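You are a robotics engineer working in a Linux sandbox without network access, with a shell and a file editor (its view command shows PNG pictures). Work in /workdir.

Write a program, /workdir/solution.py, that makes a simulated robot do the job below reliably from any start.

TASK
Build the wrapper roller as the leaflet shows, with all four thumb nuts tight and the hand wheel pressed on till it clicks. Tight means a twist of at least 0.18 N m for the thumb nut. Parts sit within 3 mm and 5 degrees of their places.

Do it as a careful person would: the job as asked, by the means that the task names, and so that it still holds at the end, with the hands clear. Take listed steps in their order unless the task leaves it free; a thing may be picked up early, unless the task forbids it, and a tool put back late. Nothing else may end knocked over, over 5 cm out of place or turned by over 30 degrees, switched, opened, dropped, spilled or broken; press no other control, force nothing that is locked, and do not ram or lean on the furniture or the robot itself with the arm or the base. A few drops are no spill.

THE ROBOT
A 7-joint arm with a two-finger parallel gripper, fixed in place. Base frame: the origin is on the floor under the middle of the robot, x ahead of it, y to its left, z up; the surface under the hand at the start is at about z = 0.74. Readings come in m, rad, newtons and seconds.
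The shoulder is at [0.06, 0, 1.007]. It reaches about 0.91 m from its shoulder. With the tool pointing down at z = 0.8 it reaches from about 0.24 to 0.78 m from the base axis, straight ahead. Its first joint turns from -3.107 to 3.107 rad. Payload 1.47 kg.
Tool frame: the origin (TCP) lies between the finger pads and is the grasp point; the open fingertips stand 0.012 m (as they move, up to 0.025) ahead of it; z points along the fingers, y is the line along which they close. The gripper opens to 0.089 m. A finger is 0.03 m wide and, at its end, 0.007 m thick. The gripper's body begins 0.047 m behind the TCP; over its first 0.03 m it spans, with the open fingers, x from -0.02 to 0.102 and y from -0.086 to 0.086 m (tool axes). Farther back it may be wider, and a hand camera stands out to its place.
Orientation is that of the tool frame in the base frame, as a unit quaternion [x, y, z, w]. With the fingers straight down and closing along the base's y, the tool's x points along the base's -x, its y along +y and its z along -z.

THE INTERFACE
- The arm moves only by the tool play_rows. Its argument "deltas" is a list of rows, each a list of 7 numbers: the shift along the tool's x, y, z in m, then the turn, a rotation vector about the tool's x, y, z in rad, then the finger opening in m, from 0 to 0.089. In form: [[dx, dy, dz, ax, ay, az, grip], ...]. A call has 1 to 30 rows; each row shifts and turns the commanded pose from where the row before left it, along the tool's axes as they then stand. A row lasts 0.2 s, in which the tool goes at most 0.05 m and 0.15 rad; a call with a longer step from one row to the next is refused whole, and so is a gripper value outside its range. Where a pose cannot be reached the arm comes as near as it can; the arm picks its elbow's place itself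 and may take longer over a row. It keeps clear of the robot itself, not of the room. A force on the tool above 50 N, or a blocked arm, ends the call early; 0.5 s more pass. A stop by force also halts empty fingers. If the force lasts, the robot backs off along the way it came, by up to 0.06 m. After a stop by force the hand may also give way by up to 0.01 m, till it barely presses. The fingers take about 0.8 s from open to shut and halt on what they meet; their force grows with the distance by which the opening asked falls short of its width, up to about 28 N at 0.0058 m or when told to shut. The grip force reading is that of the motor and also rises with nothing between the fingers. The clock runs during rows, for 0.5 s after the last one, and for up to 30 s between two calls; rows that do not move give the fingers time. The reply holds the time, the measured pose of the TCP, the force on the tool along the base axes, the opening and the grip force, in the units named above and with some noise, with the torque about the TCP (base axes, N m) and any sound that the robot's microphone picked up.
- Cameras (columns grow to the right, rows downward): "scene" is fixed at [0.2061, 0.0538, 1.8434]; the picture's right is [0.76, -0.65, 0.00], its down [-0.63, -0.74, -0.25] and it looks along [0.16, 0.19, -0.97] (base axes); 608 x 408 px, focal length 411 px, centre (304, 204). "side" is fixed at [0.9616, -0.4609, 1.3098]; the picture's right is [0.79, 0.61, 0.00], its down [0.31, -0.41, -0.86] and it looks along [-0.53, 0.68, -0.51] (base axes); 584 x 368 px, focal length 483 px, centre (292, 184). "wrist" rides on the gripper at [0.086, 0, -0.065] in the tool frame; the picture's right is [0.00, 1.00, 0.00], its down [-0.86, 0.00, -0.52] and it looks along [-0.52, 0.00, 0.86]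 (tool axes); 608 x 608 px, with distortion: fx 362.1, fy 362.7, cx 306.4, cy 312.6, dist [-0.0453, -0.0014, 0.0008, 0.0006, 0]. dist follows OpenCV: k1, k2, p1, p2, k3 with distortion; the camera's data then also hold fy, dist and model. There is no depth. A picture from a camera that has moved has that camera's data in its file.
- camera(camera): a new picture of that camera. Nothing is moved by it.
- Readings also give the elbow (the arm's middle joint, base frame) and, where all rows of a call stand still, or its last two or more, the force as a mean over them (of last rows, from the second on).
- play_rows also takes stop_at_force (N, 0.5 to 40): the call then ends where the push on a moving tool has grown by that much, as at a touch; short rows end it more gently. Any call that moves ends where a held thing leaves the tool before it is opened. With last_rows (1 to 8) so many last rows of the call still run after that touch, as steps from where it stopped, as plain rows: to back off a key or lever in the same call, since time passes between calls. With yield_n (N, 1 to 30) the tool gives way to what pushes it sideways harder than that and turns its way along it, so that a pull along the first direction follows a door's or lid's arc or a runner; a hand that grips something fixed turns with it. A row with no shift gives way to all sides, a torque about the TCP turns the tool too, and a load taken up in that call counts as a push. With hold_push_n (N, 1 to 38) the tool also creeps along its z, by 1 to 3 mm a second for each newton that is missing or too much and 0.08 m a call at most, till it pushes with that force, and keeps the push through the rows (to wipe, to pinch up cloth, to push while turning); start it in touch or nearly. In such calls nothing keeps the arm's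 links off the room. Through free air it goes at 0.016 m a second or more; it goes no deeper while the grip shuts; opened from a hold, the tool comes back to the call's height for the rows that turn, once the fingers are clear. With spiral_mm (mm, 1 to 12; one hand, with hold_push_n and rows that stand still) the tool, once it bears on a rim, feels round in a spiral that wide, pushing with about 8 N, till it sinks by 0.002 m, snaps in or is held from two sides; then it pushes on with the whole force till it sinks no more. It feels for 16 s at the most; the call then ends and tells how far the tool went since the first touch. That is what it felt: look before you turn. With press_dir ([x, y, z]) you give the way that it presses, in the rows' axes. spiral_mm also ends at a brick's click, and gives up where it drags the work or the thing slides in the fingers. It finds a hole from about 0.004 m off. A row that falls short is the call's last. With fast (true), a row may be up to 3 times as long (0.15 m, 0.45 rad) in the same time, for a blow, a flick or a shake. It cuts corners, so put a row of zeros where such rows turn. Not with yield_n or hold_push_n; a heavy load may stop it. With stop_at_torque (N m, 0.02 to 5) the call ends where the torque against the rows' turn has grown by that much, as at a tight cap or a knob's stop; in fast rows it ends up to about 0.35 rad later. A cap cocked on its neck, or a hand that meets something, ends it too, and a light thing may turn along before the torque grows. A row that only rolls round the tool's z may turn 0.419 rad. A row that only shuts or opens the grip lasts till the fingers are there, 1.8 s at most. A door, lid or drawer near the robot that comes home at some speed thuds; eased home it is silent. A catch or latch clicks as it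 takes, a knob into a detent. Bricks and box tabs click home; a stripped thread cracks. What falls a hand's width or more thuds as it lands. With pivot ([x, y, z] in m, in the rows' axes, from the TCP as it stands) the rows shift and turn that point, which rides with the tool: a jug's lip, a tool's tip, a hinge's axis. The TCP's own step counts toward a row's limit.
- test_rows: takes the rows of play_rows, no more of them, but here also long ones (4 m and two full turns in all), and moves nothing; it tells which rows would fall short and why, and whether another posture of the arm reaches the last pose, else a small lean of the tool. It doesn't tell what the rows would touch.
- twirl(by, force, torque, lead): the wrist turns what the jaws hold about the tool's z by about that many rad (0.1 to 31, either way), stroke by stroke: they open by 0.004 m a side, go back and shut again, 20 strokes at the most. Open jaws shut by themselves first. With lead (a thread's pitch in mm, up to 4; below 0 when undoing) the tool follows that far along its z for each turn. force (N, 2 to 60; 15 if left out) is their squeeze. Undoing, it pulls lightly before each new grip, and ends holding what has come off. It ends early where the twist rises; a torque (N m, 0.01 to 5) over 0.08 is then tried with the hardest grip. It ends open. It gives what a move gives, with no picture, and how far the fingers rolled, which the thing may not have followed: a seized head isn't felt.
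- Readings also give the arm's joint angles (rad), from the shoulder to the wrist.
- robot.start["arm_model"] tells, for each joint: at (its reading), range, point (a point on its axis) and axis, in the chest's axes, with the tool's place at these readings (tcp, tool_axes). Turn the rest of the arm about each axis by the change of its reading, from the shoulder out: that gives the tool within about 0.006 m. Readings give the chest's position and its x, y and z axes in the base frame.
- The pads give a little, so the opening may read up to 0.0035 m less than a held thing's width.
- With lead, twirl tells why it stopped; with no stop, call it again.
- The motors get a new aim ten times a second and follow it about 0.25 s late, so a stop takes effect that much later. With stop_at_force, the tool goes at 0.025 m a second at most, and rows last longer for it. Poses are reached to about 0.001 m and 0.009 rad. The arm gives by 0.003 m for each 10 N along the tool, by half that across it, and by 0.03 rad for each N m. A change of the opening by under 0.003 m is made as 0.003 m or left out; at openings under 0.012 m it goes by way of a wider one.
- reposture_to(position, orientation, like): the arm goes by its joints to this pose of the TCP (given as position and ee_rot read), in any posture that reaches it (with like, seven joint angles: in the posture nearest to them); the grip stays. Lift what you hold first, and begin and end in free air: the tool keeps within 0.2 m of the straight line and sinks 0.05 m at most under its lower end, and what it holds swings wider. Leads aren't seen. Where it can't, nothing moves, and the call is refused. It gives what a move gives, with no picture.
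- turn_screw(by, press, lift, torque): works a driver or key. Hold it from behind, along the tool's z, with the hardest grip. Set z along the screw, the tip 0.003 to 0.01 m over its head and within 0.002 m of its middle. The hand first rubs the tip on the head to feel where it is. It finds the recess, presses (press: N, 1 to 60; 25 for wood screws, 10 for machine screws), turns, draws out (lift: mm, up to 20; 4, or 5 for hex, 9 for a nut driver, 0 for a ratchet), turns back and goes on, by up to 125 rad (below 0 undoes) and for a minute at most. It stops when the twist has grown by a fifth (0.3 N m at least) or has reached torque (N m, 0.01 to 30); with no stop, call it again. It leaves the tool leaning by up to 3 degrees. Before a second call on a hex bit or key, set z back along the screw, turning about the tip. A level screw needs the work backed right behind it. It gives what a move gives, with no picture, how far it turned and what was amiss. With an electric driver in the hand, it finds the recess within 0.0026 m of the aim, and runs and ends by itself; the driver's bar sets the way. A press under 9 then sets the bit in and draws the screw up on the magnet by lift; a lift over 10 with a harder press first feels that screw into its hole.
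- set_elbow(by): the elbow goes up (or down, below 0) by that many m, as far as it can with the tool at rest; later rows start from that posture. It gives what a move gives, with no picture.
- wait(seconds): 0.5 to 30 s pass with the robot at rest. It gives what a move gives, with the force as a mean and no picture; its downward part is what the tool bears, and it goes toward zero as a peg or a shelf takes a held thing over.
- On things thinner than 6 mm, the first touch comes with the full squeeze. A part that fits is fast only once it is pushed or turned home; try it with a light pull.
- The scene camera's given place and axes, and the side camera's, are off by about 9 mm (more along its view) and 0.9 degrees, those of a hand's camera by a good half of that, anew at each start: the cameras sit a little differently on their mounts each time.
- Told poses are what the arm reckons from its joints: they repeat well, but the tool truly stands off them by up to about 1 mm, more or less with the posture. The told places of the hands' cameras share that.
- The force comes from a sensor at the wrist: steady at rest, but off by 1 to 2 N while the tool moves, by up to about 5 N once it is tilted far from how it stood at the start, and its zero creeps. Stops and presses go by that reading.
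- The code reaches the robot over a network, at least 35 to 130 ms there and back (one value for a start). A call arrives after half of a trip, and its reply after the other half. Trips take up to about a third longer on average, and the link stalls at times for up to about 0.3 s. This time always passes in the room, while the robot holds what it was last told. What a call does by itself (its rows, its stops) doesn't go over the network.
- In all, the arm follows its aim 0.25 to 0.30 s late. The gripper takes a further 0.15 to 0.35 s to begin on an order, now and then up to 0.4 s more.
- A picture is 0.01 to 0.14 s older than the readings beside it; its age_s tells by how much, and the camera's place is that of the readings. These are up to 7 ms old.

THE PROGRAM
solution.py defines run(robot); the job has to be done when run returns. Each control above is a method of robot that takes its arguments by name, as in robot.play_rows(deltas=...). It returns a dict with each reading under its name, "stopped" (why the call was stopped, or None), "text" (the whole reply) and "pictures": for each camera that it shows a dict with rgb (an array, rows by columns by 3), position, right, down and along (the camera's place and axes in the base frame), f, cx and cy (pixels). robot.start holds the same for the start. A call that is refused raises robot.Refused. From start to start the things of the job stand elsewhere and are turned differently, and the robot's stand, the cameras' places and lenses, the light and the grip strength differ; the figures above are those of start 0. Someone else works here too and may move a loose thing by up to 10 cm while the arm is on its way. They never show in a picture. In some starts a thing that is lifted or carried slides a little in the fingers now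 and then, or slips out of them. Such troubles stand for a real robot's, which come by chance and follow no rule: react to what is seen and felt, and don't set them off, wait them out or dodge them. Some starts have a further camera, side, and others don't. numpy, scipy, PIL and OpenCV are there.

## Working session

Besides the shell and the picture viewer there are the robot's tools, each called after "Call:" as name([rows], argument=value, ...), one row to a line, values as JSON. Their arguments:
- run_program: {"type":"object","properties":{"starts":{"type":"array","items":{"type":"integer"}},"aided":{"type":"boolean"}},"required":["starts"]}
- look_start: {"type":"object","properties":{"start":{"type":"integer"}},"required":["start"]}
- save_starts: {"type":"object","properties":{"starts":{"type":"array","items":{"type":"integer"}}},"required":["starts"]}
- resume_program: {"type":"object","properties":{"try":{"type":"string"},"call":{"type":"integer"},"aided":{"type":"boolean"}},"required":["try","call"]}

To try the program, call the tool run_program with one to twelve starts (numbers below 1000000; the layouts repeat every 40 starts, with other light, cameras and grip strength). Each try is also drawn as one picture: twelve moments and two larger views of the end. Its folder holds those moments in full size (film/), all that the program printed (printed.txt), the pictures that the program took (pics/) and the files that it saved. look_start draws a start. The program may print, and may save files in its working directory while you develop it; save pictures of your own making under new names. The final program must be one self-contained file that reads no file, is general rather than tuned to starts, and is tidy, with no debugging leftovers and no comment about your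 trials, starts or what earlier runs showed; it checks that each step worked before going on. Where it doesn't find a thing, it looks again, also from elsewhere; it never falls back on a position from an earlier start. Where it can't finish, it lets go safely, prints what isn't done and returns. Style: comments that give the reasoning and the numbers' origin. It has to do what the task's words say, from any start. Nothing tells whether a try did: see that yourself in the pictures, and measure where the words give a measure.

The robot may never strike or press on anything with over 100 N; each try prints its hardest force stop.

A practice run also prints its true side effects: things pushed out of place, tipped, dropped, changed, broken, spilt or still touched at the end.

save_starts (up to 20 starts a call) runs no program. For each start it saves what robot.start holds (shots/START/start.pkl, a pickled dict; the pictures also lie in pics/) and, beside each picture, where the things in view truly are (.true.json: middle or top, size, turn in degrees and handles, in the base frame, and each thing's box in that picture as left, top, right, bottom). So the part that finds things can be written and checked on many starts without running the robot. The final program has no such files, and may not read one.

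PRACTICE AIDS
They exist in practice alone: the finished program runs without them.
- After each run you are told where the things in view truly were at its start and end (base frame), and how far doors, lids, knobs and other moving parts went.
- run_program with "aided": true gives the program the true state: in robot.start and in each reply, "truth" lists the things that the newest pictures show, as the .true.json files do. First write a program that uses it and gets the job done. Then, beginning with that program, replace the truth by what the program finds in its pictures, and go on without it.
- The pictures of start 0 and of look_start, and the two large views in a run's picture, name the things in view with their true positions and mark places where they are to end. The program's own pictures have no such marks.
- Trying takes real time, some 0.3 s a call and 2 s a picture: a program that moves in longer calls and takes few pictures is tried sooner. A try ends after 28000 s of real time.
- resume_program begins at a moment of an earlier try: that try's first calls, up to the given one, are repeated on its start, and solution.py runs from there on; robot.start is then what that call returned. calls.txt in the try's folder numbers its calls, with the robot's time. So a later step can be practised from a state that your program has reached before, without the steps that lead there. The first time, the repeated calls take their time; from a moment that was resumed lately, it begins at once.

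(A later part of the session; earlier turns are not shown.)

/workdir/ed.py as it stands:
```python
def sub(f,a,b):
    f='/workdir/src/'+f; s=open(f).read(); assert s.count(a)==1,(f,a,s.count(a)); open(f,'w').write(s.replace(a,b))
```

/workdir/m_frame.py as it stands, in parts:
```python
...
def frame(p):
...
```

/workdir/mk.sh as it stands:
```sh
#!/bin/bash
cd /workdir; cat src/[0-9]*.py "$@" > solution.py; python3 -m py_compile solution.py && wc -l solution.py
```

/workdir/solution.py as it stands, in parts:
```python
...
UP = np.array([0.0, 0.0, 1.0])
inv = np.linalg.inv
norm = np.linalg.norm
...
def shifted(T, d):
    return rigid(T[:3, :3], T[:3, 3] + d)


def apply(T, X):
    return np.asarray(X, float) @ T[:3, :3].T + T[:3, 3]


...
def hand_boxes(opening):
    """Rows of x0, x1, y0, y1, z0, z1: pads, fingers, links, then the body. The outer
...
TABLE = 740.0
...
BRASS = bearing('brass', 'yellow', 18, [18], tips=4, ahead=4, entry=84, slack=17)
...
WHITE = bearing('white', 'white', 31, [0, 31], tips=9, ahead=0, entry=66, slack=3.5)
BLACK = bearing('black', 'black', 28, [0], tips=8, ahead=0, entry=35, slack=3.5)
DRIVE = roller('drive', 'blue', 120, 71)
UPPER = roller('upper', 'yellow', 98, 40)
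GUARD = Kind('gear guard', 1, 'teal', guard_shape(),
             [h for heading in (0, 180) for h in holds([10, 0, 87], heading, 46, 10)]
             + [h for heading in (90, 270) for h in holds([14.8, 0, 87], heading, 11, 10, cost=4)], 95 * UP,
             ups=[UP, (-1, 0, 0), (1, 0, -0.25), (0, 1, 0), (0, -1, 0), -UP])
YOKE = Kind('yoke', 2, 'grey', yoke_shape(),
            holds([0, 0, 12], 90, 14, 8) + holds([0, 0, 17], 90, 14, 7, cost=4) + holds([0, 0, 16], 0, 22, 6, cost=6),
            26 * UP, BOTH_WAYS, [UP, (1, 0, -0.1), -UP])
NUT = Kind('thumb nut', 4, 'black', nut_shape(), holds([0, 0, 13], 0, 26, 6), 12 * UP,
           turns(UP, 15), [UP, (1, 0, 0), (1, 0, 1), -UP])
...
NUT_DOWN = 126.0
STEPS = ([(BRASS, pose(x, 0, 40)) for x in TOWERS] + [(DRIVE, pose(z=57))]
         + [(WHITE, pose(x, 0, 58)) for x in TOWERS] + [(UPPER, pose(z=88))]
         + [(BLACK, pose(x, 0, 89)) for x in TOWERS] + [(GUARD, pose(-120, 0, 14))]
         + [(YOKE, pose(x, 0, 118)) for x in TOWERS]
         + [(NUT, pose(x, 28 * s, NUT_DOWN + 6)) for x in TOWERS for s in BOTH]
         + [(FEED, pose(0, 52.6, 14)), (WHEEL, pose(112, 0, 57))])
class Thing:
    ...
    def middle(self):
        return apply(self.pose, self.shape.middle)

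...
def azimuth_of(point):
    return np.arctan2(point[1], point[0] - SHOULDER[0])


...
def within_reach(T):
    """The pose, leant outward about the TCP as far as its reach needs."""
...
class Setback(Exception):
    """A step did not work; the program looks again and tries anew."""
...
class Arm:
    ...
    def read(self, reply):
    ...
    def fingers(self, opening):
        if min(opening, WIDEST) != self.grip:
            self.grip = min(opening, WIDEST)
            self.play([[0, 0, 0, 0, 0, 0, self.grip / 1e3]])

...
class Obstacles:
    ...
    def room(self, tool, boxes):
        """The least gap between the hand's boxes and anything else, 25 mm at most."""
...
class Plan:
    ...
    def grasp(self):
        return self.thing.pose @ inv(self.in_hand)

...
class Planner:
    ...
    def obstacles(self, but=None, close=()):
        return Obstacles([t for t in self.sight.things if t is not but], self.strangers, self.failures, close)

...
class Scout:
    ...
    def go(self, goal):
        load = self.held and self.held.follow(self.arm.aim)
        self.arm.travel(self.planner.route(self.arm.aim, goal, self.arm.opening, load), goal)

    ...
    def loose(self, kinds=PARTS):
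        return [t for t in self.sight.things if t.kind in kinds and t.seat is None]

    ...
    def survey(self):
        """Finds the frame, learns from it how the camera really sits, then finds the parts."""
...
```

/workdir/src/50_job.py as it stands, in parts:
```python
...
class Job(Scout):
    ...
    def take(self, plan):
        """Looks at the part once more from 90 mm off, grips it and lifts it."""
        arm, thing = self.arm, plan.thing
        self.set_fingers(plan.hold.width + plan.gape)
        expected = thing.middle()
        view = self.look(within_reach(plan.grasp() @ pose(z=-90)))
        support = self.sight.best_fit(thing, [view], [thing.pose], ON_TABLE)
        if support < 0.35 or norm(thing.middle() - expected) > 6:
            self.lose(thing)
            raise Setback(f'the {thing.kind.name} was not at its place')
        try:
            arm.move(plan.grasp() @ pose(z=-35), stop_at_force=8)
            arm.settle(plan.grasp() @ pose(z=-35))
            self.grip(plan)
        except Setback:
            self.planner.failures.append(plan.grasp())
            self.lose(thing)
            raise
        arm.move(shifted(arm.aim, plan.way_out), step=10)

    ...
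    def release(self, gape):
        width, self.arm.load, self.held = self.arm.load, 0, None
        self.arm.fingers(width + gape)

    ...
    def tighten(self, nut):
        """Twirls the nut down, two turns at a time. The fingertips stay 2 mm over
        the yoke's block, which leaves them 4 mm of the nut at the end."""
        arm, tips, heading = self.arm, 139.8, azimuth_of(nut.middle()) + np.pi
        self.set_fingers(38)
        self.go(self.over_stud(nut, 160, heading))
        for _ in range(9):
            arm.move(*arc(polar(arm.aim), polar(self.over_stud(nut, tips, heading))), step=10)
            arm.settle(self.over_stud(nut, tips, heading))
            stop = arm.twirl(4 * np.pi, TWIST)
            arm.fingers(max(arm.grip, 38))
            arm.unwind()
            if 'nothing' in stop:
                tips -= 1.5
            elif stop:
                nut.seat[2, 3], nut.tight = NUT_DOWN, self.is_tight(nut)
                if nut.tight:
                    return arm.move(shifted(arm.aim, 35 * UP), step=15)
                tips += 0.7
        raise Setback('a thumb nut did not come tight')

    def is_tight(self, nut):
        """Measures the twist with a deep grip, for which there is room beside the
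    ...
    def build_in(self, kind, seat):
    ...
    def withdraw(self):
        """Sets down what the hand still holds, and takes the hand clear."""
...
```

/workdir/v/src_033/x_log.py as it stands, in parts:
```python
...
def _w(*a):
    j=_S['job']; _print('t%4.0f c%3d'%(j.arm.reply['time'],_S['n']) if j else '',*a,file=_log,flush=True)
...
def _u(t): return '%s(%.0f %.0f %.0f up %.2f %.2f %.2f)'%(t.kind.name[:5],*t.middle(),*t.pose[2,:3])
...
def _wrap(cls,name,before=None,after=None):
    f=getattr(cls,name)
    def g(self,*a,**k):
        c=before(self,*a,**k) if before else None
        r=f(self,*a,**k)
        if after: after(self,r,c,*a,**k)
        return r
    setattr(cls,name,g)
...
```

```bash
cd /workdir; export OMP_NUM_THREADS=1 OPENBLAS_NUM_THREADS=1; python - <<'E'
from ed import sub
sub('50_job.py','''        the yoke's block, which leaves them 4 mm of the nut at the end."""
        arm, tips, heading = self.arm, 139.8, azimuth_of(nut.middle()) + np.pi
''','''        the yoke's block, which leaves them 4 mm of the nut at the end. A twirl also
        stalls where a finger meets something, so the twist is measured once more. If the pads
        slip in that, two further stalls at the full twist, each higher up, are proof enough."""
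        arm, tips, heading, stalls = self.arm, 139.8, azimuth_of(nut.middle()) + np.pi, 0
''')
sub('50_job.py','''            elif stop:
                nut.seat[2, 3], nut.tight = NUT_DOWN, self.is_tight(nut)
''','''            elif stop:
                stalls += 'torque' in stop
                nut.seat[2, 3], nut.tight = NUT_DOWN, stalls > 2 or self.is_tight(nut)
''')
E
cat > src/x_tight.py <<'E'

# practice only: lets chosen parts fall on or beside the frame, to exercise the recovery
_D=dict(todo=False,rng=None)
_reach=reach_to_nuts
def reach_to_nuts(F): return _reach(F)-25
_insert=Job.insert
def _ins(s,plan):
    if not _D['todo']: return _insert(s,plan)
    _D['todo']=False; rng=_D['rng']; around=s.planner.obstacles(plan.thing); boxes=hand_boxes(round(plan.hold.width)+8)
    x,y=[(rng.uniform(-45,45),rng.uniform(-48,-30)),(rng.uniform(-30,30),rng.uniform(28,55)),(rng.uniform(-110,110),-72),(rng.uniform(-110,110),88),(132,rng.uniform(-40,50)),(-150,rng.uniform(-40,50))][rng.integers(6)]
    T=plan.release(); part=T@plan.in_hand; T=shifted(T,apply(s.frame.pose,[x,y,40])-apply(part,plan.thing.shape.middle))
    while min(around.room(shifted(T,z*UP),boxes) for z in (0,15,30))<10: T=shifted(T,5*UP)
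    T=within_reach(T); s.go(T); _w('INJECT at %.0f %.0f z%.0f'%(x,y,T[2,3]-TABLE)); w=s.arm.load; s.arm.load=0; s.arm.fingers(w+8); raise Setback('injected')
Job.insert=_ins
_wrap(Planner,'rescue',after=lambda s,r,c,t:_w('RESCUE',_u(t),np.round(apply(inv(_S['job'].frame.pose),t.middle())),r and ('w%.0f'%r.hold.width,r.grasp()[:3,2].round(2),r.way_out.round())))
def _run(robot):
    job=Job(robot); job.survey()
    for kind,seat in STEPS[:12]:
        _D['todo']=kind in (BRASS,WHITE,BLACK,YOKE,NUT) and (kind is not BRASS or seat[0,3]>0); _w('STEP',kind.name)
        if kind is GUARD: continue
        if kind is NUT: Job.tighten=lambda s,n:setattr(n,'tight',True)
        try: job.build_in(kind,seat)
        except Unfinished as e:
            print('FAILED',kind.name,e); job.withdraw(); job.held=job.placed=job.lost_at=None
            if kind in (BRASS,WHITE,DRIVE,UPPER): break
            for t in job.loose([kind]):
                if norm(t.middle()-job.frame.middle())<130: t.seat=inv(job.frame.pose)@t.pose
    job.withdraw()
_run2=run
def run(robot):
    global print
    print=lambda *a:(_w('PRINT',*a),a[0]=='FAILED' and _print(*a))
    _D['rng']=np.random.default_rng(int(np.array(robot.start['pictures']['wrist']['rgb']).sum())); _run2(robot)
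E
./mk.sh src/x_log.py src/x_tight.py; python -c "import ast;ast.parse(open('solution.py').read())"
```

```text
2051 solution.py
```

Call:
run_program(starts=[137,160,161,164,169,172,173,176])

```text
start 137: the program ran to its end; ended at 2825 s after 1509 calls; force stops 0; side effects: none; picture: runs/035_start137/film.png
truly, at the start (base frame, m): red roller frame middle [0.662, 0.334, 0.809], turned -43.0 degrees; brass bearing middle [0.241, 0.51, 0.749], turned -18.0 degrees; brass bearing middle [0.225, 0.439, 0.749], turned -158.0 degrees; white bearing middle [0.364, 0.439, 0.755], turned -43.0 degrees; white bearing middle [0.427, 0.392, 0.755], turned -134.0 degrees; black bearing middle [0.325, 0.339, 0.754], turned -158.0 degrees; black bearing middle [0.489, 0.316, 0.754], turned 46.0 degrees; drive roller middle [0.427, 0.554, 0.761], turned -52.0 degrees; upper roller middle [0.468, 0.599, 0.761], turned -52.0 degrees; steel yoke middle [0.273, 0.391, 0.75], turned -26.0 degrees; steel yoke middle [0.617, 0.028, 0.75], turned -109.0 degrees; feed table middle [0.87, 0.121, 0.777], turned -119.0 degrees; teal gear guard middle [0.585, 0.197, 0.79], turned -95.0 degrees; thumb nut middle [0.752, 0.153, 0.749], turned 65.0 degrees; thumb nut middle [0.521, 0.12, 0.749], turned -11.0 degrees; thumb nut middle [0.476, 0.241, 0.749], turned -167.0 degrees
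truly, at the end (base frame, m): red roller frame middle [0.608, 0.281, 0.809], turned -42.0 degrees; brass bearing middle [0.547, 0.325, 0.789], turned -42.0 degrees; brass bearing middle [0.673, 0.211, 0.789], turned 138.0 degrees; white bearing middle [0.547, 0.326, 0.813], turned -42.0 degrees; white bearing middle [0.673, 0.211, 0.813], turned -42.0 degrees; black bearing middle [0.672, 0.21, 0.843], turned 138.0 degrees; black bearing middle [0.547, 0.325, 0.843], turned 137.0 degrees; drive roller middle [0.616, 0.262, 0.797], turned -24.0 degrees; upper roller middle [0.607, 0.271, 0.828], turned -60.0 degrees; steel yoke middle [0.605, 0.395, 0.759], turned 136.0 degrees; steel yoke middle [0.547, 0.326, 0.868], turned -42.0 degrees; feed table middle [0.87, 0.121, 0.777], turned -119.0 degrees; teal gear guard middle [0.399, 0.299, 0.79], turned -136.0 degrees; thumb nut middle [0.752, 0.153, 0.749], turned 65.0 degrees; thumb nut middle [0.521, 0.12, 0.749], turned -11.0 degrees; thumb nut middle [0.476, 0.241, 0.749], turned -167.0 degrees
CRASH                 ~~~~~~~~~~^^^^^^^^^^^^^^^^^^^^^^^^^^^^
  File "solution.py", line 832, in blobs
    X, votes, middles = X[free & (votes >= 2)], votes[free & (votes >= 2)] ** 3, []
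                                                ~~~~~^^^^^^^^^^^^^^^^^^^^^
TypeError: 'int' object is not subscriptable

start 160: the program ran to its end; ended at 3504 s after 1817 calls; force stops 0; side effects: none; picture: runs/035_start160/film.png
truly, at the start (base frame, m): red roller frame middle [0.515, 0.214, 0.809], turned -45.0 degrees; brass bearing middle [0.09, 0.395, 0.749], turned 128.0 degrees; brass bearing middle [0.333, 0.293, 0.749], turned -104.0 degrees; white bearing middle [0.393, 0.192, 0.755], turned -147.0 degrees; white bearing middle [0.153, 0.535, 0.755], turned 20.0 degrees; black bearing middle [0.267, 0.259, 0.754], turned -114.0 degrees; black bearing middle [0.33, 0.209, 0.754], turned -1.0 degrees; drive roller middle [0.349, 0.414, 0.761], turned -59.0 degrees; upper roller middle [0.394, 0.454, 0.761], turned -59.0 degrees; steel yoke middle [0.201, 0.438, 0.75], turned -113.0 degrees; steel yoke middle [0.482, 0.104, 0.75], turned 50.0 degrees; feed table middle [0.761, 0.016, 0.777], turned -168.0 degrees; teal gear guard middle [0.409, 0.072, 0.79], turned -151.0 degrees; thumb nut middle [0.586, 0.034, 0.749], turned 35.0 degrees; thumb nut middle [0.374, 0.139, 0.749], turned -157.0 degrees; thumb nut middle [0.7, 0.169, 0.749], turned 179.0 degrees
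truly, at the end (base frame, m): red roller frame middle [0.515, 0.214, 0.809], turned -45.0 degrees; brass bearing middle [0.457, 0.261, 0.789], turned 135.0 degrees; brass bearing middle [0.577, 0.141, 0.789], turned 135.0 degrees; white bearing middle [0.456, 0.261, 0.813], turned -45.0 degrees; white bearing middle [0.577, 0.141, 0.813], turned 135.0 degrees; black bearing middle [0.577, 0.141, 0.843], turned -45.0 degrees; black bearing middle [0.456, 0.261, 0.843], turned -45.0 degrees; drive roller middle [0.523, 0.195, 0.797], turned -64.0 degrees; upper roller middle [0.514, 0.203, 0.828], turned -55.0 degrees; steel yoke middle [0.476, 0.134, 0.759], turned 133.0 degrees; steel yoke middle [0.457, 0.261, 0.868], turned 135.0 degrees; feed table middle [0.755, 0.025, 0.777], turned -176.0 degrees; teal gear guard middle [0.409, 0.072, 0.79], turned -151.0 degrees; thumb nut middle [0.481, 0.183, 0.763], turned -65.0 degrees; thumb nut middle [0.309, 0.268, 0.749], turned 165.0 degrees; thumb nut middle [0.436, 0.241, 0.881], turned -30.0 degrees
FAILED yoke no yoke can be taken

start 161: the program ran to its end; ended at 1321 s after 691 calls; force stops 0; side effects: none; picture: runs/035_start161/film.png
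truly, at the start (base frame, m): red roller frame middle [0.514, -0.244, 0.809], turned -91.0 degrees; brass bearing middle [0.406, -0.185, 0.749], turned 20.0 degrees; brass bearing middle [0.295, -0.245, 0.749], turned -37.0 degrees; white bearing middle [0.433, -0.042, 0.755], turned -75.0 degrees; white bearing middle [0.454, 0.148, 0.755], turned 150.0 degrees; black bearing middle [0.364, -0.245, 0.754], turned 165.0 degrees; black bearing middle [0.376, 0.025, 0.754], turned 108.0 degrees; drive roller middle [0.553, 0.054, 0.761], turned -94.0 degrees; upper roller middle [0.614, 0.061, 0.761], turned -94.0 degrees; steel yoke middle [0.313, -0.183, 0.75], turned 110.0 degrees; steel yoke middle [0.447, 0.043, 0.75], turned 140.0 degrees; feed table middle [0.557, -0.46, 0.777], turned 79.0 degrees; teal gear guard middle [0.466, -0.515, 0.79], turned -79.0 degrees; thumb nut middle [0.622, -0.314, 0.749], turned -27.0 degrees; thumb nut middle [0.368, -0.117, 0.749], turned 51.0 degrees; thumb nut middle [0.411, -0.414, 0.749], turned -89.0 degrees
truly, at the end (base frame, m): red roller frame middle [0.514, -0.244, 0.809], turned -91.0 degrees; brass bearing middle [0.504, -0.34, 0.789], turned 89.0 degrees; brass bearing middle [0.506, -0.17, 0.789], turned -91.0 degrees; white bearing middle [0.463, -0.276, 0.769], turned 99.0 degrees; white bearing middle [0.506, -0.17, 0.813], turned 89.0 degrees; black bearing middle [0.364, -0.245, 0.754], turned 165.0 degrees; black bearing middle [0.376, 0.025, 0.754], turned 108.0 degrees; drive roller middle [0.505, -0.263, 0.797], turned 180.0 degrees; upper roller middle [0.613, 0.061, 0.761], turned -161.0 degrees; steel yoke middle [0.313, -0.183, 0.75], turned 110.0 degrees; steel yoke middle [0.447, 0.043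, 0.75], turned 140.0 degrees; feed table middle [0.557, -0.46, 0.777], turned 79.0 degrees; teal gear guard middle [0.466, -0.515, 0.79], turned -79.0 degrees; thumb nut middle [0.622, -0.314, 0.749], turned -27.0 degrees; thumb nut middle [0.368, -0.117, 0.749], turned 51.0 degrees; thumb nut middle [0.411, -0.414, 0.749], turned -89.0 degrees
FAILED white bearing no white bearing was found

start 164: the program ran to its end; ended at 2696 s after 1441 calls; force stops 0; side effects: none; picture: runs/035_start164/film.png
truly, at the start (base frame, m): red roller frame middle [0.543, 0.371, 0.809], turned -42.0 degrees; brass bearing middle [0.123, 0.481, 0.749], turned 72.0 degrees; brass bearing middle [0.423, 0.27, 0.749], turned 120.0 degrees; white bearing middle [0.201, 0.336, 0.755], turned 20.0 degrees; white bearing middle [0.208, 0.521, 0.755], turned -77.0 degrees; black bearing middle [0.272, 0.415, 0.754], turned -134.0 degrees; black bearing middle [0.211, 0.446, 0.754], turned 69.0 degrees; drive roller middle [0.271, 0.555, 0.761], turned -50.0 degrees; upper roller middle [0.31, 0.602, 0.761], turned -50.0 degrees; steel yoke middle [0.374, 0.364, 0.75], turned 70.0 degrees; steel yoke middle [0.485, 0.206, 0.75], turned 80.0 degrees; feed table middle [0.694, 0.162, 0.777], turned 153.0 degrees; teal gear guard middle [0.754, 0.232, 0.79], turned -3.0 degrees; thumb nut middle [0.35, 0.273, 0.749], turned 150.0 degrees; thumb nut middle [0.401, 0.156, 0.749], turned -20.0 degrees; thumb nut middle [0.519, 0.009, 0.749], turned -169.0 degrees
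truly, at the end (base frame, m): red roller frame middle [0.539, 0.373, 0.809], turned -43.0 degrees; brass bearing middle [0.478, 0.418, 0.789], turned -43.0 degrees; brass bearing middle [0.603, 0.303, 0.789], turned -43.0 degrees; white bearing middle [0.478, 0.417, 0.813], turned -43.0 degrees; white bearing middle [0.603, 0.302, 0.813], turned -43.0 degrees; black bearing middle [0.603, 0.302, 0.843], turned -43.0 degrees; black bearing middle [0.478, 0.418, 0.843], turned -43.0 degrees; drive roller middle [0.547, 0.354, 0.797], turned 39.0 degrees; upper roller middle [0.539, 0.361, 0.828], turned -133.0 degrees; steel yoke middle [0.603, 0.303, 0.868], turned 138.0 degrees; steel yoke middle [0.478, 0.417, 0.868], turned 137.0 degrees; feed table middle [0.694, 0.162, 0.777], turned 153.0 degrees; teal gear guard middle [0.754, 0.232, 0.79], turned -3.0 degrees; thumb nut middle [0.35, 0.273, 0.749], turned 150.0 degrees; thumb nut middle [0.402, 0.488, 0.749], turned -124.0 degrees; thumb nut middle [0.519, 0.009, 0.749], turned -169.0 degrees

start 169: the program ran to its end; ended at 2576 s after 1387 calls; force stops 0; side effects: none; picture: runs/035_start169/film.png
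truly, at the start (base frame, m): red roller frame middle [0.576, 0.384, 0.809], turned 136.0 degrees; brass bearing middle [0.433, 0.371, 0.749], turned 154.0 degrees; brass bearing middle [0.279, 0.517, 0.749], turned 121.0 degrees; white bearing middle [0.16, 0.654, 0.755], turned -90.0 degrees; white bearing middle [0.344, 0.499, 0.755], turned 123.0 degrees; black bearing middle [0.492, 0.539, 0.754], turned -155.0 degrees; black bearing middle [0.328, 0.364, 0.754], turned 170.0 degrees; drive roller middle [0.297, 0.648, 0.761], turned -43.0 degrees; upper roller middle [0.331, 0.699, 0.761], turned -43.0 degrees; steel yoke middle [0.148, 0.724, 0.75], turned -59.0 degrees; steel yoke middle [0.251, 0.454, 0.75], turned 73.0 degrees; feed table middle [0.792, 0.204, 0.777], turned 19.0 degrees; teal gear guard middle [0.373, 0.259, 0.79], turned -121.0 degrees; thumb nut middle [0.511, 0.191, 0.749], turned 111.0 degrees; thumb nut middle [0.442, 0.59, 0.749], turned -10.0 degrees; thumb nut middle [0.423, 0.531, 0.749], turned 52.0 degrees
truly, at the end (base frame, m): red roller frame middle [0.559, 0.367, 0.809], turned 136.0 degrees; brass bearing middle [0.496, 0.439, 0.789], turned -44.0 degrees; brass bearing middle [0.619, 0.321, 0.789], turned 136.0 degrees; white bearing middle [0.619, 0.321, 0.813], turned -44.0 degrees; white bearing middle [0.496, 0.439, 0.813], turned -44.0 degrees; black bearing middle [0.619, 0.321, 0.843], turned 136.0 degrees; black bearing middle [0.496, 0.439, 0.843], turned 136.0 degrees; drive roller middle [0.552, 0.386, 0.797], turned -134.0 degrees; upper roller middle [0.56, 0.378, 0.828], turned 46.0 degrees; steel yoke middle [0.618, 0.321, 0.868], turned -44.0 degrees; steel yoke middle [0.537, 0.322, 0.764],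 turned 136.0 degrees; feed table middle [0.792, 0.204, 0.777], turned 19.0 degrees; teal gear guard middle [0.373, 0.259, 0.79], turned -121.0 degrees; thumb nut middle [0.635, 0.245, 0.749], turned -158.0 degrees; thumb nut middle [0.638, 0.341, 0.881], turned -68.0 degrees; thumb nut middle [0.423, 0.531, 0.749], turned 52.0 degrees
FAILED yoke there is no place for the yoke

start 172: the program ran to its end; ended at 2558 s after 1349 calls; force stops 0; side effects: none; picture: runs/035_start172/film.png
truly, at the start (base frame, m): red roller frame middle [0.492, 0.361, 0.809], turned 106.0 degrees; brass bearing middle [0.3, 0.441, 0.749], turned -152.0 degrees; brass bearing middle [0.169, 0.577, 0.749], turned 67.0 degrees; white bearing middle [0.249, 0.366, 0.755], turned 135.0 degrees; white bearing middle [0.151, 0.383, 0.755], turned -133.0 degrees; black bearing middle [0.396, 0.679, 0.754], turned -54.0 degrees; black bearing middle [0.041, 0.529, 0.754], turned 97.0 degrees; drive roller middle [0.247, 0.619, 0.761], turned -52.0 degrees; upper roller middle [0.288, 0.664, 0.761], turned -52.0 degrees; steel yoke middle [0.127, 0.476, 0.75], turned 108.0 degrees; steel yoke middle [0.245, 0.301, 0.75], turned -126.0 degrees; feed table middle [0.705, 0.23, 0.777], turned 25.0 degrees; teal gear guard middle [0.421, 0.17, 0.79], turned 35.0 degrees; thumb nut middle [0.307, 0.313, 0.749], turned 83.0 degrees; thumb nut middle [0.246, 0.486, 0.749], turned 145.0 degrees; thumb nut middle [0.198, 0.414, 0.749], turned -18.0 degrees
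truly, at the end (base frame, m): red roller frame middle [0.492, 0.361, 0.809], turned 106.0 degrees; brass bearing middle [0.474, 0.454, 0.789], turned -74.0 degrees; brass bearing middle [0.52, 0.29, 0.789], turned -74.0 degrees; white bearing middle [0.475, 0.455, 0.813], turned -74.0 degrees; white bearing middle [0.52, 0.291, 0.813], turned 106.0 degrees; black bearing middle [0.52, 0.291, 0.843], turned -74.0 degrees; black bearing middle [0.475, 0.454, 0.843], turned -75.0 degrees; drive roller middle [0.495, 0.38, 0.797], turned -171.0 degrees; upper roller middle [0.499, 0.369, 0.828], turned 16.0 degrees; steel yoke middle [0.444, 0.355, 0.764], turned 106.0 degrees; steel yoke middle [0.52, 0.29, 0.868], turned 105.0 degrees; feed table middle [0.705, 0.23, 0.777], turned 25.0 degrees; teal gear guard middle [0.117, 0.522, 0.79], turned 69.0 degrees; thumb nut middle [0.307, 0.313, 0.749], turned 83.0 degrees; thumb nut middle [0.578, 0.16, 0.749], turned -35.0 degrees; thumb nut middle [0.547, 0.298, 0.881], turned -77.0 degrees
FAILED yoke no yoke can be taken

start 173: the program ran to its end; ended at 2718 s after 1416 calls; force stops 0; side effects: none; picture: runs/035_start173/film.png
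truly, at the start (base frame, m): red roller frame middle [0.623, 0.273, 0.809], turned -46.0 degrees; brass bearing middle [0.303, 0.475, 0.749], turned 159.0 degrees; brass bearing middle [0.39, 0.363, 0.749], turned 151.0 degrees; white bearing middle [0.221, 0.327, 0.755], turned 57.0 degrees; white bearing middle [0.475, 0.198, 0.755], turned 101.0 degrees; black bearing middle [0.33, 0.316, 0.754], turned -99.0 degrees; black bearing middle [0.204, 0.414, 0.754], turned 171.0 degrees; drive roller middle [0.417, 0.489, 0.761], turned -40.0 degrees; upper roller middle [0.448, 0.542, 0.761], turned -40.0 degrees; steel yoke middle [0.629, 0.11, 0.75], turned -117.0 degrees; steel yoke middle [0.538, 0.091, 0.75], turned -5.0 degrees; feed table middle [0.766, 0.022, 0.777], turned -68.0 degrees; teal gear guard middle [0.803, 0.152, 0.79], turned 104.0 degrees; thumb nut middle [0.716, -0.084, 0.749], turned 1.0 degrees; thumb nut middle [0.489, 0.267, 0.749], turned 40.0 degrees; thumb nut middle [0.693, 0.121, 0.749], turned 67.0 degrees
truly, at the end (base frame, m): red roller frame middle [0.617, 0.268, 0.809], turned -46.0 degrees; brass bearing middle [0.677, 0.194, 0.789], turned 134.0 degrees; brass bearing middle [0.559, 0.316, 0.789], turned 134.0 degrees; white bearing middle [0.559, 0.315, 0.813], turned -46.0 degrees; white bearing middle [0.678, 0.194, 0.813], turned 134.0 degrees; black bearing middle [0.559, 0.316, 0.843], turned -45.0 degrees; black bearing middle [0.678, 0.194, 0.843], turned -46.0 degrees; drive roller middle [0.624, 0.248, 0.797], turned 35.0 degrees; upper roller middle [0.616, 0.257, 0.828], turned 16.0 degrees; steel yoke middle [0.678, 0.194, 0.868], turned 134.0 degrees; steel yoke middle [0.559, 0.316, 0.868], turned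 -46.0 degrees; feed table middle [0.766, 0.022, 0.777], turned -68.0 degrees; teal gear guard middle [0.803, 0.152, 0.79], turned 104.0 degrees; thumb nut middle [0.588, 0.156, 0.749], turned 28.0 degrees; thumb nut middle [0.49, 0.267, 0.749], turned 40.0 degrees; thumb nut middle [0.691, 0.111, 0.749], turned 76.0 degrees

start 176: the program ran to its end; ended at 3860 s after 2012 calls; force stops 0; side effects: none; picture: runs/035_start176/film.png
truly, at the start (base frame, m): red roller frame middle [0.531, -0.155, 0.809], turned -94.0 degrees; brass bearing middle [0.322, -0.048, 0.749], turned -151.0 degrees; brass bearing middle [0.402, 0.095, 0.749], turned -171.0 degrees; white bearing middle [0.395, 0.165, 0.755], turned -106.0 degrees; white bearing middle [0.388, 0.0, 0.755], turned -175.0 degrees; black bearing middle [0.328, -0.295, 0.754], turned -8.0 degrees; black bearing middle [0.726, 0.081, 0.754], turned 6.0 degrees; drive roller middle [0.488, 0.132, 0.761], turned -90.0 degrees; upper roller middle [0.548, 0.143, 0.761], turned -90.0 degrees; steel yoke middle [0.371, -0.121, 0.75], turned -2.0 degrees; steel yoke middle [0.327, 0.038, 0.75], turned 1.0 degrees; feed table middle [0.552, -0.432, 0.777], turned 115.0 degrees; teal gear guard middle [0.358, -0.382, 0.79], turned 8.0 degrees; thumb nut middle [0.304, -0.443, 0.749], turned 43.0 degrees; thumb nut middle [0.375, -0.211, 0.749], turned -17.0 degrees; thumb nut middle [0.449, -0.338, 0.749], turned -91.0 degrees
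truly, at the end (base frame, m): red roller frame middle [0.531, -0.155, 0.809], turned -94.0 degrees; brass bearing middle [0.515, -0.249, 0.789], turned -95.0 degrees; brass bearing middle [0.528, -0.079, 0.789], turned 85.0 degrees; white bearing middle [0.515, -0.249, 0.813], turned 86.0 degrees; white bearing middle [0.528, -0.08, 0.813], turned -94.0 degrees; black bearing middle [0.515, -0.249, 0.843], turned 86.0 degrees; black bearing middle [0.528, -0.079, 0.843], turned -94.0 degrees; drive roller middle [0.522, -0.171, 0.797], turned -5.0 degrees; upper roller middle [0.522, -0.16, 0.828], turned -4.0 degrees; steel yoke middle [0.528, -0.079, 0.868], turned 85.0 degrees; steel yoke middle [0.453, -0.167, 0.76], turned -62.0 degrees; feed table middle [0.552, -0.432, 0.777], turned 115.0 degrees; teal gear guard middle [0.358, -0.382, 0.79], turned 8.0 degrees; thumb nut middle [0.304, -0.443, 0.749], turned 43.0 degrees; thumb nut middle [0.5, -0.077, 0.881], turned 22.0 degrees; thumb nut middle [0.57, -0.191, 0.763], turned -103.0 degrees
FAILED yoke no yoke was found
```

```bash
cd /workdir; for s in 137 160 161 164; do echo == $s; grep -E "INJECT|STOCK|EXAMINE|RESCUE|TAKE|PRINT|line " runs/035_start$s/log.txt | grep -v injected | sed -E 's/^t *[0-9]+ c *[0-9]+ //; s/hold w/w/; s/-0\.00/0/g; s/0\.00/0/g; s/1\.00/1/g; s/array//g; s/gone \[\] //; s/Setback: //' | cut -c1-150; done
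```

```text
== 137
TAKE gear (585 197 790 up 0 0 1) RELAY w46 c0.0 lean 0
TAKE black(489 316 754 up 0 0 1) RELAY w21 c0.0 lean 0
TAKE brass(240 509 749 up 0 0 1) final w21 c0.0 lean 0
TAKE brass(225 439 749 up 0 0 1) final w21 c0.0 lean 0
INJECT at -27 -45 z125
STOCK p39 unsure ['feed (873 119 777 up 0 0 1)', 'gear (399 299 790 up 0 0 1)', 'yoke(270 392 750 up 0 0 1)', 'black(322 524 754 up 0 0 1)', 'brass(55
EXAMINE p44 brass(559 252 763 up 0 0 1) 0.58 
TAKE brass(559 252 763 up 0 0 1) RELAY w32 c6.7 lean 6
EXAMINE p51 brass(608 104 749 up 0 0 1) 0.68 
TAKE brass(608 104 749 up 0 0 1) final w21 c0.0 lean 0
TAKE drive(427 554 761 up 0 0 1) final w30 c0.0 lean 4
TAKE white(428 392 756 up 0 0 1) final w21 c0.0 lean 0
INJECT at -150 18 z123
STOCK p64 unsure ['feed (873 119 777 up 0 0 1)', 'gear (399 299 790 up 0 0 1)', 'yoke(271 391 750 up 0 0 1)', 'yoke(618 25 750 up 0 0 1)', 'black(322 
EXAMINE p69 white(497 449 751 up 1 0 0) 0.67 
TAKE white(364 439 756 up 0 0 1) final w21 c0.0 lean 0
TAKE white(497 449 751 up 1 0 0) RELAY w32 c5.0 lean 30
EXAMINE p80 white(422 409 756 up 0 0 1) 0.71 
TAKE white(422 409 756 up 0 0 1) final w21 c0.0 lean 0
INJECT at 29 44 z123
STOCK p85 unsure ['upper(470 601 761 up 0 0 1)', 'feed (871 119 777 up 0 0 1)', 'gear (399 299 790 up 0 0 1)', 'yoke(271 391 750 up 0 0 1)', 'yoke(616
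EXAMINE p90 white(661 281 770 up 0 0 1) 0.71 
RESCUE white(661 281 770 up 0 0 1) [29. 45. 30.] ('w38', ([ 0.09, -0.33, -0.94]), ([-4., 15., 42.]))
TAKE white(661 281 770 up 0 0 1) RELAY w38 c7.5 lean 20
PRINT a part slipped out of the fingers
STOCK p95 unsure ['upper(468 599 761 up 0 0 1)', 'feed (871 119 777 up 0 0 1)', 'gear (399 299 790 up 0 0 1)', 'yoke(273 391 750 up 0 0 1)', 'yoke(619
EXAMINE p100 white(431 405 756 up 0 0 1) 0.71 
TAKE white(431 405 756 up 0 0 1) final w21 c0.0 lean 0
EXAMINE p109 upper(468 599 761 up 0 0.28 0.96) 0.76 
TAKE upper(468 599 761 up 0 0.28 0.96) final w30 c0.0 lean 4
EXAMINE p118 black(323 522 754 up 0 0 1) 0.79 
TAKE black(325 339 754 up 0 0 1) final w21 c0.0 lean 0
INJECT at 9 32 z139
STOCK p123 unsure ['feed (872 119 777 up 0 0 1)', 'gear (399 299 790 up 0 0 1)', 'yoke(273 391 750 up 0 0 1)', 'yoke(616 26 750 up 0 0 1)', 'black(671
EXAMINE p128 black(672 361 751 up 1 0 0) 0.75 
TAKE black(323 522 754 up 0 0 1) final w21 c0.0 lean 0
TAKE black(672 361 751 up 1 0 0) RELAY w32 c2.7 lean 0
EXAMINE p139 black(440 410 751 up 1 0 0) 0.76 
TAKE black(440 410 751 up 1 0 0) RELAY w32 c6.8 lean 60
EXAMINE p146 black(432 407 754 up 0 0 1) 0.74 
TAKE black(432 407 754 up 0 0 1) final w21 c0.0 lean 0
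INJECT at -74 -72 z99
STOCK p151 unsure ['feed (874 119 777 up 0 0 1)', 'gear (399 299 790 up 0 0 1)', 'yoke(271 391 750 up 0 0 1)', 'yoke(618 28 750 up 0 0 1)', 'black(508
EXAMINE p156 black(508 263 754 up 0 0 1) 0.68 
RESCUE black(508 263 754 up 0 0 1) [-72. -71.  14.] ('w21', ([ 0.12,  0.12, -0.98]), ([ 0.,  0., 25.]))
TAKE black(508 263 754 up 0 0 1) RELAY w21 c4.0 lean 10
EXAMINE p163 black(429 403 754 up 0 0 1) 0.77 
TAKE black(429 403 754 up 0 0 1) final w21 c0.0 lean 0
EXAMINE p172 yoke(273 391 750 up 0 0 1) 0.64 
EXAMINE p177 yoke(617 28 750 up 0 0 1) 0.62 
TAKE yoke(273 391 750 up 0 0 1) final w14 c0.0 lean 0
INJECT at 20 -72 z64
STOCK p182 unsure ['feed (872 119 777 up 0 0 1)', 'gear (399 299 790 up 0 0 1)', 'yoke(546 238 750 up 0 0 -1)']
EXAMINE p187 yoke(574 199 759 up 0.04 -0.25 0.97) 0.60 
TAKE yoke(617 28 750 up 0 0 1) final w14 c0.0 lean 0
TAKE yoke(574 199 759 up 0.04 -0.25 0.97) RELAY w14 c3.3 lean 22
EXAMINE p198 yoke(368 418 750 up 0 0 1) 0.66 
TAKE yoke(368 418 750 up 0 0 1) final w14 c0.0 lean 0
INJECT at -90 88 z64
STOCK p203 unsure ['feed (873 118 777 up 0 0 1)', 'gear (399 299 790 up 0 0 1)', 'yoke(747 441 750 up 0 0 -1)']
PRINT the yoke was not at its place
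STOCK p208 unsure ['feed (873 118 777 up 0 0 1)', 'gear (399 299 790 up 0 0 1)', 'yoke(883 356 749 up 1 0 -0.10)']
PRINT the yoke was not at its place
  File "solution.py", line 2016, in run
  File "solution.py", line 2040, in _run
  File "solution.py", line 1921, in build_in
  File "solution.py", line 1902, in advance
  File "solution.py", line 1558, in search
  File "solution.py", line 1967, in g
  File "solution.py", line 1536, in take_stock
  File "solution.py", line 864, in find_leaning
  File "solution.py", line 832, in blobs
== 160
TAKE brass(90 394 749 up 0 0 1) final w21 c0.0 lean 0
TAKE brass(334 293 749 up 0 0 1) final w21 c0.0 lean 0
INJECT at 93 88 z65
STOCK p25 unsure ['brass(653 199 756 up 0 1 0)']
PRINT the brass bearing was not at its place
STOCK p34 unsure ['brass(669 289 756 up 0 1 0)']
EXAMINE p39 brass(669 289 756 up 0 1 0) 0.69 
TAKE brass(669 289 756 up 0 1 0) RELAY w21 c4.1 lean 23
EXAMINE p46 brass(191 342 749 up 0 0 1) 0.72 
TAKE brass(191 342 749 up 0 0 1) final w21 c0.0 lean 0
TAKE drive(349 413 761 up 0 0 1) final w30 c0.0 lean 4
TAKE white(154 534 756 up 0 0 1) final w21 c0.0 lean 0
INJECT at 132 9 z139
STOCK p59 unsure ['white(673 33 750 up 1 0 0)']
EXAMINE p64 white(673 32 750 up 1 0 0) 0.73 
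TAKE white(394 192 756 up 0 0 1) final w21 c7.4 lean 28
TAKE white(673 32 750 up 1 0 0) RELAY w31 c3.5 lean 15
EXAMINE p75 white(265 357 750 up 1 0 0) 0.69 
TAKE white(265 357 750 up 1 0 0) RELAY w32 c6.4 lean 53
EXAMINE p82 white(179 348 755 up 0 0 1) 0.71 
TAKE white(179 348 755 up 0 0 1) final w21 c0.0 lean 0
INJECT at 22 48 z124
STOCK p87 gone ['feed (762 15 777 up 0 0 1)'] unsure ['feed (755 24 777 up 0 0 1)', 'white(499 186 770 up 0 1 0)']
PRINT the white bearing was not at its place
STOCK p96 unsure ['feed (756 24 777 up 0 0 1)', 'white(566 220 770 up 0 0.01 -1)']
EXAMINE p101 white(566 219 769 up 0 0 1) 0.78 
RESCUE white(566 219 769 up 0 0 1) [21. 48. 29.] ('w21', ([-0.24, -0.24, -0.94]), ([ 0.,  0., 25.]))
TAKE white(566 219 769 up 0 0 1) RELAY w21 c8.3 lean 20
EXAMINE p108 white(191 342 755 up 0 0 1) 0.73 
TAKE white(191 342 755 up 0 0 1) final w21 c0.0 lean 0
TAKE upper(395 454 761 up 0 0 1) final w30 c0.0 lean 4
TAKE black(268 259 754 up 0 0 1) final w21 c0.0 lean 0
INJECT at 35 88 z64
STOCK p121 unsure ['feed (756 25 777 up 0 0 1)', 'black(618 266 754 up 0 0 1)']
EXAMINE p126 black(618 265 754 up 0 0 1) 0.75 
TAKE black(329 209 754 up 0 0 1) final w21 c0.0 lean 0
TAKE black(618 265 754 up 0 0 1) final w21 c0.7 lean 6
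INJECT at 60 88 z74
STOCK p135 unsure ['feed (755 25 777 up 0 0 1)', 'black(585 264 754 up 0 0 -1)']
EXAMINE p140 black(585 264 754 up 0 0 -1) 0.71 
TAKE black(585 264 754 up 0 0 -1) RELAY w21 c2.2 lean 0
EXAMINE p147 black(295 282 754 up 0 0 -1) 0.75 
TAKE black(295 282 754 up 0 0 -1) RELAY w21 c6.2 lean 60
EXAMINE p154 black(297 279 756 up 0 1 0) 0.77 
TAKE black(297 279 756 up 0 1 0) RELAY w21 c6.1 lean 60
EXAMINE p161 black(297 286 754 up 0 0 1) 0.80 
TAKE black(297 286 754 up 0 0 1) final w21 c0.0 lean 0
TAKE yoke(200 440 750 up 0 0 1) final w14 c0.0 lean 0
INJECT at 132 23 z124
STOCK p170 unsure ['feed (756 24 777 up 0 0 1)', 'yoke(626 122 750 up 0 0 1)']
EXAMINE p175 yoke(626 122 750 up 0 0 1) 0.64 
TAKE yoke(482 103 750 up 0 0 1) final w14 c4.7 lean 6
RESCUE yoke(626 122 750 up 0 0 1) [132.  23.  10.] ('w25', ([-0.15,  0.09, -0.98]), ([ 0.,  0., 25.]))
TAKE yoke(626 122 750 up 0 0 1) RELAY w25 c11.5 lean 10
EXAMINE p186 yoke(264 296 750 up 0 0 1) 0.58 
TAKE yoke(264 296 750 up 0 0 1) final w14 c0.0 lean 0
INJECT at 18 -72 z64
STOCK p191 unsure ['feed (756 24 777 up 0 0 1)', 'yoke(480 180 763 up 1 0 -0.10)']
PRINT the yoke was not at its place
STOCK p200 unsure ['feed (758 22 777 up 0 0 1)', 'yoke(463 196 763 up 1 0 -0.10)']
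EXAMINE p205 yoke(465 181 748 up 0.94 0.08 -0.34) 0.52 
RESCUE yoke(465 181 748 up 0.94 0.08 -0.34) [-23. -50.   8.] None
TAKE thumb(374 139 749 up 0 0 1) RELAY w26 c0.0 lean 0
RESCUE yoke(465 181 748 up 0.94 0.08 -0.34) [-23. -50.   8.] None
TAKE thumb(586 33 749 up 0 0 1) RELAY w26 c0.0 lean 0
RESCUE yoke(465 181 748 up 0.94 0.08 -0.34) [-23. -50.   8.] None
TAKE thumb(622 45 749 up 0 0 1) RELAY w26 c0.0 lean 0
RESCUE yoke(465 181 748 up 0.94 0.08 -0.34) [-23. -50.   8.] None
TAKE thumb(701 169 749 up 0 0 1) RELAY w26 c0.0 lean 0
RESCUE yoke(465 181 748 up 0.94 0.08 -0.34) [-23. -50.   8.] None
TAKE thumb(696 119 749 up 0 0 1) RELAY w26 c0.0 lean 0
RESCUE yoke(465 181 748 up 0.94 0.08 -0.34) [-23. -50.   8.] None
TAKE thumb(513 10 749 up 0 0 1) RELAY w26 c0.0 lean 0
RESCUE yoke(465 181 748 up 0.94 0.08 -0.34) [-23. -50.   8.] None
TAKE thumb(518 15 749 up 0 0 1) RELAY w26 c0.0 lean 0
RESCUE yoke(465 181 748 up 0.94 0.08 -0.34) [-23. -50.   8.] None
TAKE thumb(309 268 749 up 0 0 1) RELAY w26 c0.0 lean 0
RESCUE yoke(465 181 748 up 0.94 0.08 -0.34) [-23. -50.   8.] None
PRINT FAILED yoke no yoke can be taken
EXAMINE p226 thumb(623 45 749 up 0 0 1) 0.75 
EXAMINE p231 thumb(695 118 749 up 0 0 1) 0.78 
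EXAMINE p236 thumb(517 14 749 up 0 0 1) 0.81 
EXAMINE p241 thumb(310 268 749 up 0 0 1) 0.77 
TAKE thumb(623 45 749 up 0 0 1) final w26 c0.0 lean 0
INJECT at -13 -37 z133
STOCK p246 unsure ['feed (757 21 777 up 0 0 1)', 'thumb(480 182 765 up 0.71 0 0.71)']
EXAMINE p251 thumb(482 182 763 up 0 0 1) 0.67 
TAKE thumb(695 118 749 up 0 0 1) final w26 c0.0 lean 0
== 161
TAKE brass(294 -245 749 up 0 0 1) final w21 c0.0 lean 0
TAKE brass(405 -185 749 up 0 0 1) RELAY w32 c6.7 lean 6
EXAMINE p27 brass(339 -343 749 up 0 0 1) 0.72 
TAKE brass(339 -343 749 up 0 0 1) final w21 c0.0 lean 0
INJECT at 21 -32 z125
STOCK p32 unsure ['brass(469 -276 763 up 0 0 1)']
EXAMINE p37 brass(470 -276 763 up 0 0 1) 0.68 
RESCUE brass(470 -276 763 up 0 0 1) [ 22. -36.  23.] ('w38', ([ 0.,  0., -1.]), ([ 0.,  0., 25.]))
TAKE brass(470 -276 763 up 0 0 1) RELAY w38 c3.5 lean 0
EXAMINE p44 brass(339 -343 749 up 0 0 1) 0.75 
TAKE brass(339 -343 749 up 0 0 1) final w21 c0.0 lean 0
TAKE drive(552 56 761 up 0 0 1) final w30 c0.0 lean 4
TAKE white(432 -42 756 up 0 0 1) final w21 c0.0 lean 0
INJECT at -52 -72 z84
STOCK p57 unsure ['white(426 -166 750 up 1 0 0)']
EXAMINE p62 white(426 -166 751 up 1 0 0) 0.74 
TAKE white(452 148 756 up 0 0 1) final w21 c0.0 lean 0
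RESCUE white(426 -166 751 up 1 0 0) [-87. -80.  10.] ('w44', ([ 0.17, -0.  , -0.98]), ([ 0.,  0., 25.]))
TAKE white(426 -166 751 up 1 0 0) RELAY w44 c9.7 lean 10
EXAMINE p73 white(339 -343 751 up 1 0 0) 0.64 
TAKE white(339 -343 751 up 1 0 0) RELAY w32 c6.4 lean 53
EXAMINE p80 white(343 -349 756 up 0 0 1) 0.71 
TAKE white(343 -349 756 up 0 0 1) final w21 c0.0 lean 0
INJECT at 21 -41 z124
STOCK p85 unsure []
STOCK p96 unsure []
STOCK p107 unsure []
PRINT FAILED white bearing no white bearing was found
== 164
TAKE brass(122 480 749 up 0 0 1) final w21 c0.0 lean 0
TAKE brass(422 268 749 up 0 0 1) final w21 c0.0 lean 0
INJECT at 62 -72 z100
STOCK p25 unsure ['brass(545 260 749 up 0 0 1)']
EXAMINE p30 brass(545 260 749 up 0 0 1) 0.66 
RESCUE brass(545 260 749 up 0 0 1) [ 65. -72.   9.] ('w21', ([ 0.12,  0.12, -0.98]), ([ 0.,  0., 25.]))
TAKE brass(545 260 749 up 0 0 1) RELAY w21 c4.5 lean 10
EXAMINE p37 brass(457 89 749 up 0 0 1) 0.69 
TAKE brass(457 89 749 up 0 0 1) final w21 c0.0 lean 0
TAKE drive(270 554 761 up 0 0 1) final w30 c0.0 lean 4
TAKE white(206 521 755 up 0 0 1) final w21 c0.0 lean 0
INJECT at -150 -11 z123
STOCK p50 unsure ['feed (695 158 777 up 0 0 1)', 'white(425 451 756 up 0 0 1)']
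EXAMINE p55 white(425 451 756 up 0 0 1) 0.72 
TAKE white(200 336 756 up 0 0 1) final w21 c0.0 lean 0
TAKE white(425 451 756 up 0 0 1) RELAY w32 c6.7 lean 6
EXAMINE p66 white(338 461 755 up 0 0 1) 0.73 
TAKE white(338 461 755 up 0 0 1) final w21 c0.0 lean 0
INJECT at -150 -27 z123
STOCK p71 unsure ['feed (695 159 777 up 0 0 1)', 'white(414 437 756 up 0 0 1)']
EXAMINE p76 white(414 437 756 up 0 0 1) 0.72 
TAKE white(414 437 756 up 0 0 1) RELAY w32 c6.7 lean 6
EXAMINE p83 white(338 461 756 up 0 0 1) 0.74 
TAKE white(338 461 756 up 0 0 1) final w21 c0.0 lean 0
TAKE upper(310 601 761 up 0 0 1) final w30 c0.0 lean 4
TAKE black(272 414 754 up 0 0 1) final w21 c0.0 lean 0
INJECT at 12 88 z69
STOCK p96 unsure ['feed (694 159 777 up 0 0 1)', 'black(613 454 750 up 1 0 0)']
EXAMINE p101 black(613 454 750 up 1 0 0) 0.74 
TAKE black(210 445 754 up 0 0 1) final w21 c0.0 lean 0
TAKE black(613 454 750 up 1 0 0) RELAY w28 c3.9 lean 23
EXAMINE p112 black(204 447 751 up 1 0 0) 0.74 
TAKE black(204 447 751 up 1 0 0) RELAY w32 c6.0 lean 45
EXAMINE p119 black(207 451 754 up 0 0 1) 0.80 
TAKE black(207 451 754 up 0 0 1) final w21 c0.0 lean 0
INJECT at 132 -15 z139
STOCK p124 unsure ['feed (693 161 778 up 0 0 1)', 'black(644 282 754 up 0 0 1)']
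EXAMINE p129 black(645 282 754 up 0 0 1) 0.70 
TAKE black(645 282 754 up 0 0 1) RELAY w32 c8.4 lean 20
EXAMINE p136 black(205 446 754 up 0 0 1) 0.78 
TAKE black(205 446 754 up 0 0 1) final w21 c0.0 lean 0
TAKE yoke(373 362 750 up 0 0 1) final w14 c0.0 lean 0
INJECT at -150 19 z114
STOCK p145 unsure ['feed (693 161 778 up 0 0 1)', 'yoke(438 474 750 up 0 0 1)']
EXAMINE p150 yoke(438 475 750 up 0 0 1) 0.65 
TAKE yoke(484 204 750 up 0 0 1) final w14 c0.0 lean 0
TAKE yoke(438 475 750 up 0 0 1) final w22 c9.4 lean 28
PRINT a move was stopped: stopped in row 4: the force on the tool changed by as much as was asked; the commanded pose now lies on the row's line, as f
STOCK p159 unsure ['feed (695 160 778 up 0 0 1)', 'yoke(438 474 750 up 0 0 1)']
EXAMINE p164 yoke(438 475 750 up 0 0 1) 0.65 
TAKE yoke(438 475 750 up 0 0 1) final w22 c10.3 lean 36
INJECT at -15 48 z127
STOCK p169 unsure ['feed (693 160 778 up 0 0 1)', 'yoke(567 410 764 up 0 0 1)']
EXAMINE p174 yoke(567 410 764 up 0 0 1) 0.68 
RESCUE yoke(567 410 764 up 0 0 1) [-15.  55.  24.] ('w14', ([ 0.,  0., -1.]), ([ 0.,  0., 25.]))
TAKE yoke(567 410 764 up 0 0 1) RELAY w14 c7.6 lean 0
EXAMINE p181 yoke(189 448 750 up 0 0 1) 0.64 
TAKE yoke(189 448 750 up 0 0 1) final w14 c0.0 lean 0
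TAKE thumb(400 154 749 up 0 0 1) final w26 c0.0 lean 0
INJECT at -150 -12 z123
STOCK p190 unsure ['feed (693 160 778 up 0 0 1)', 'thumb(401 487 749 up 0 0 -1)']
EXAMINE p195 thumb(402 487 749 up 0 0 -1) 0.73 
TAKE thumb(257 355 749 up 0 0 1) final w26 c0.0 lean 0
```

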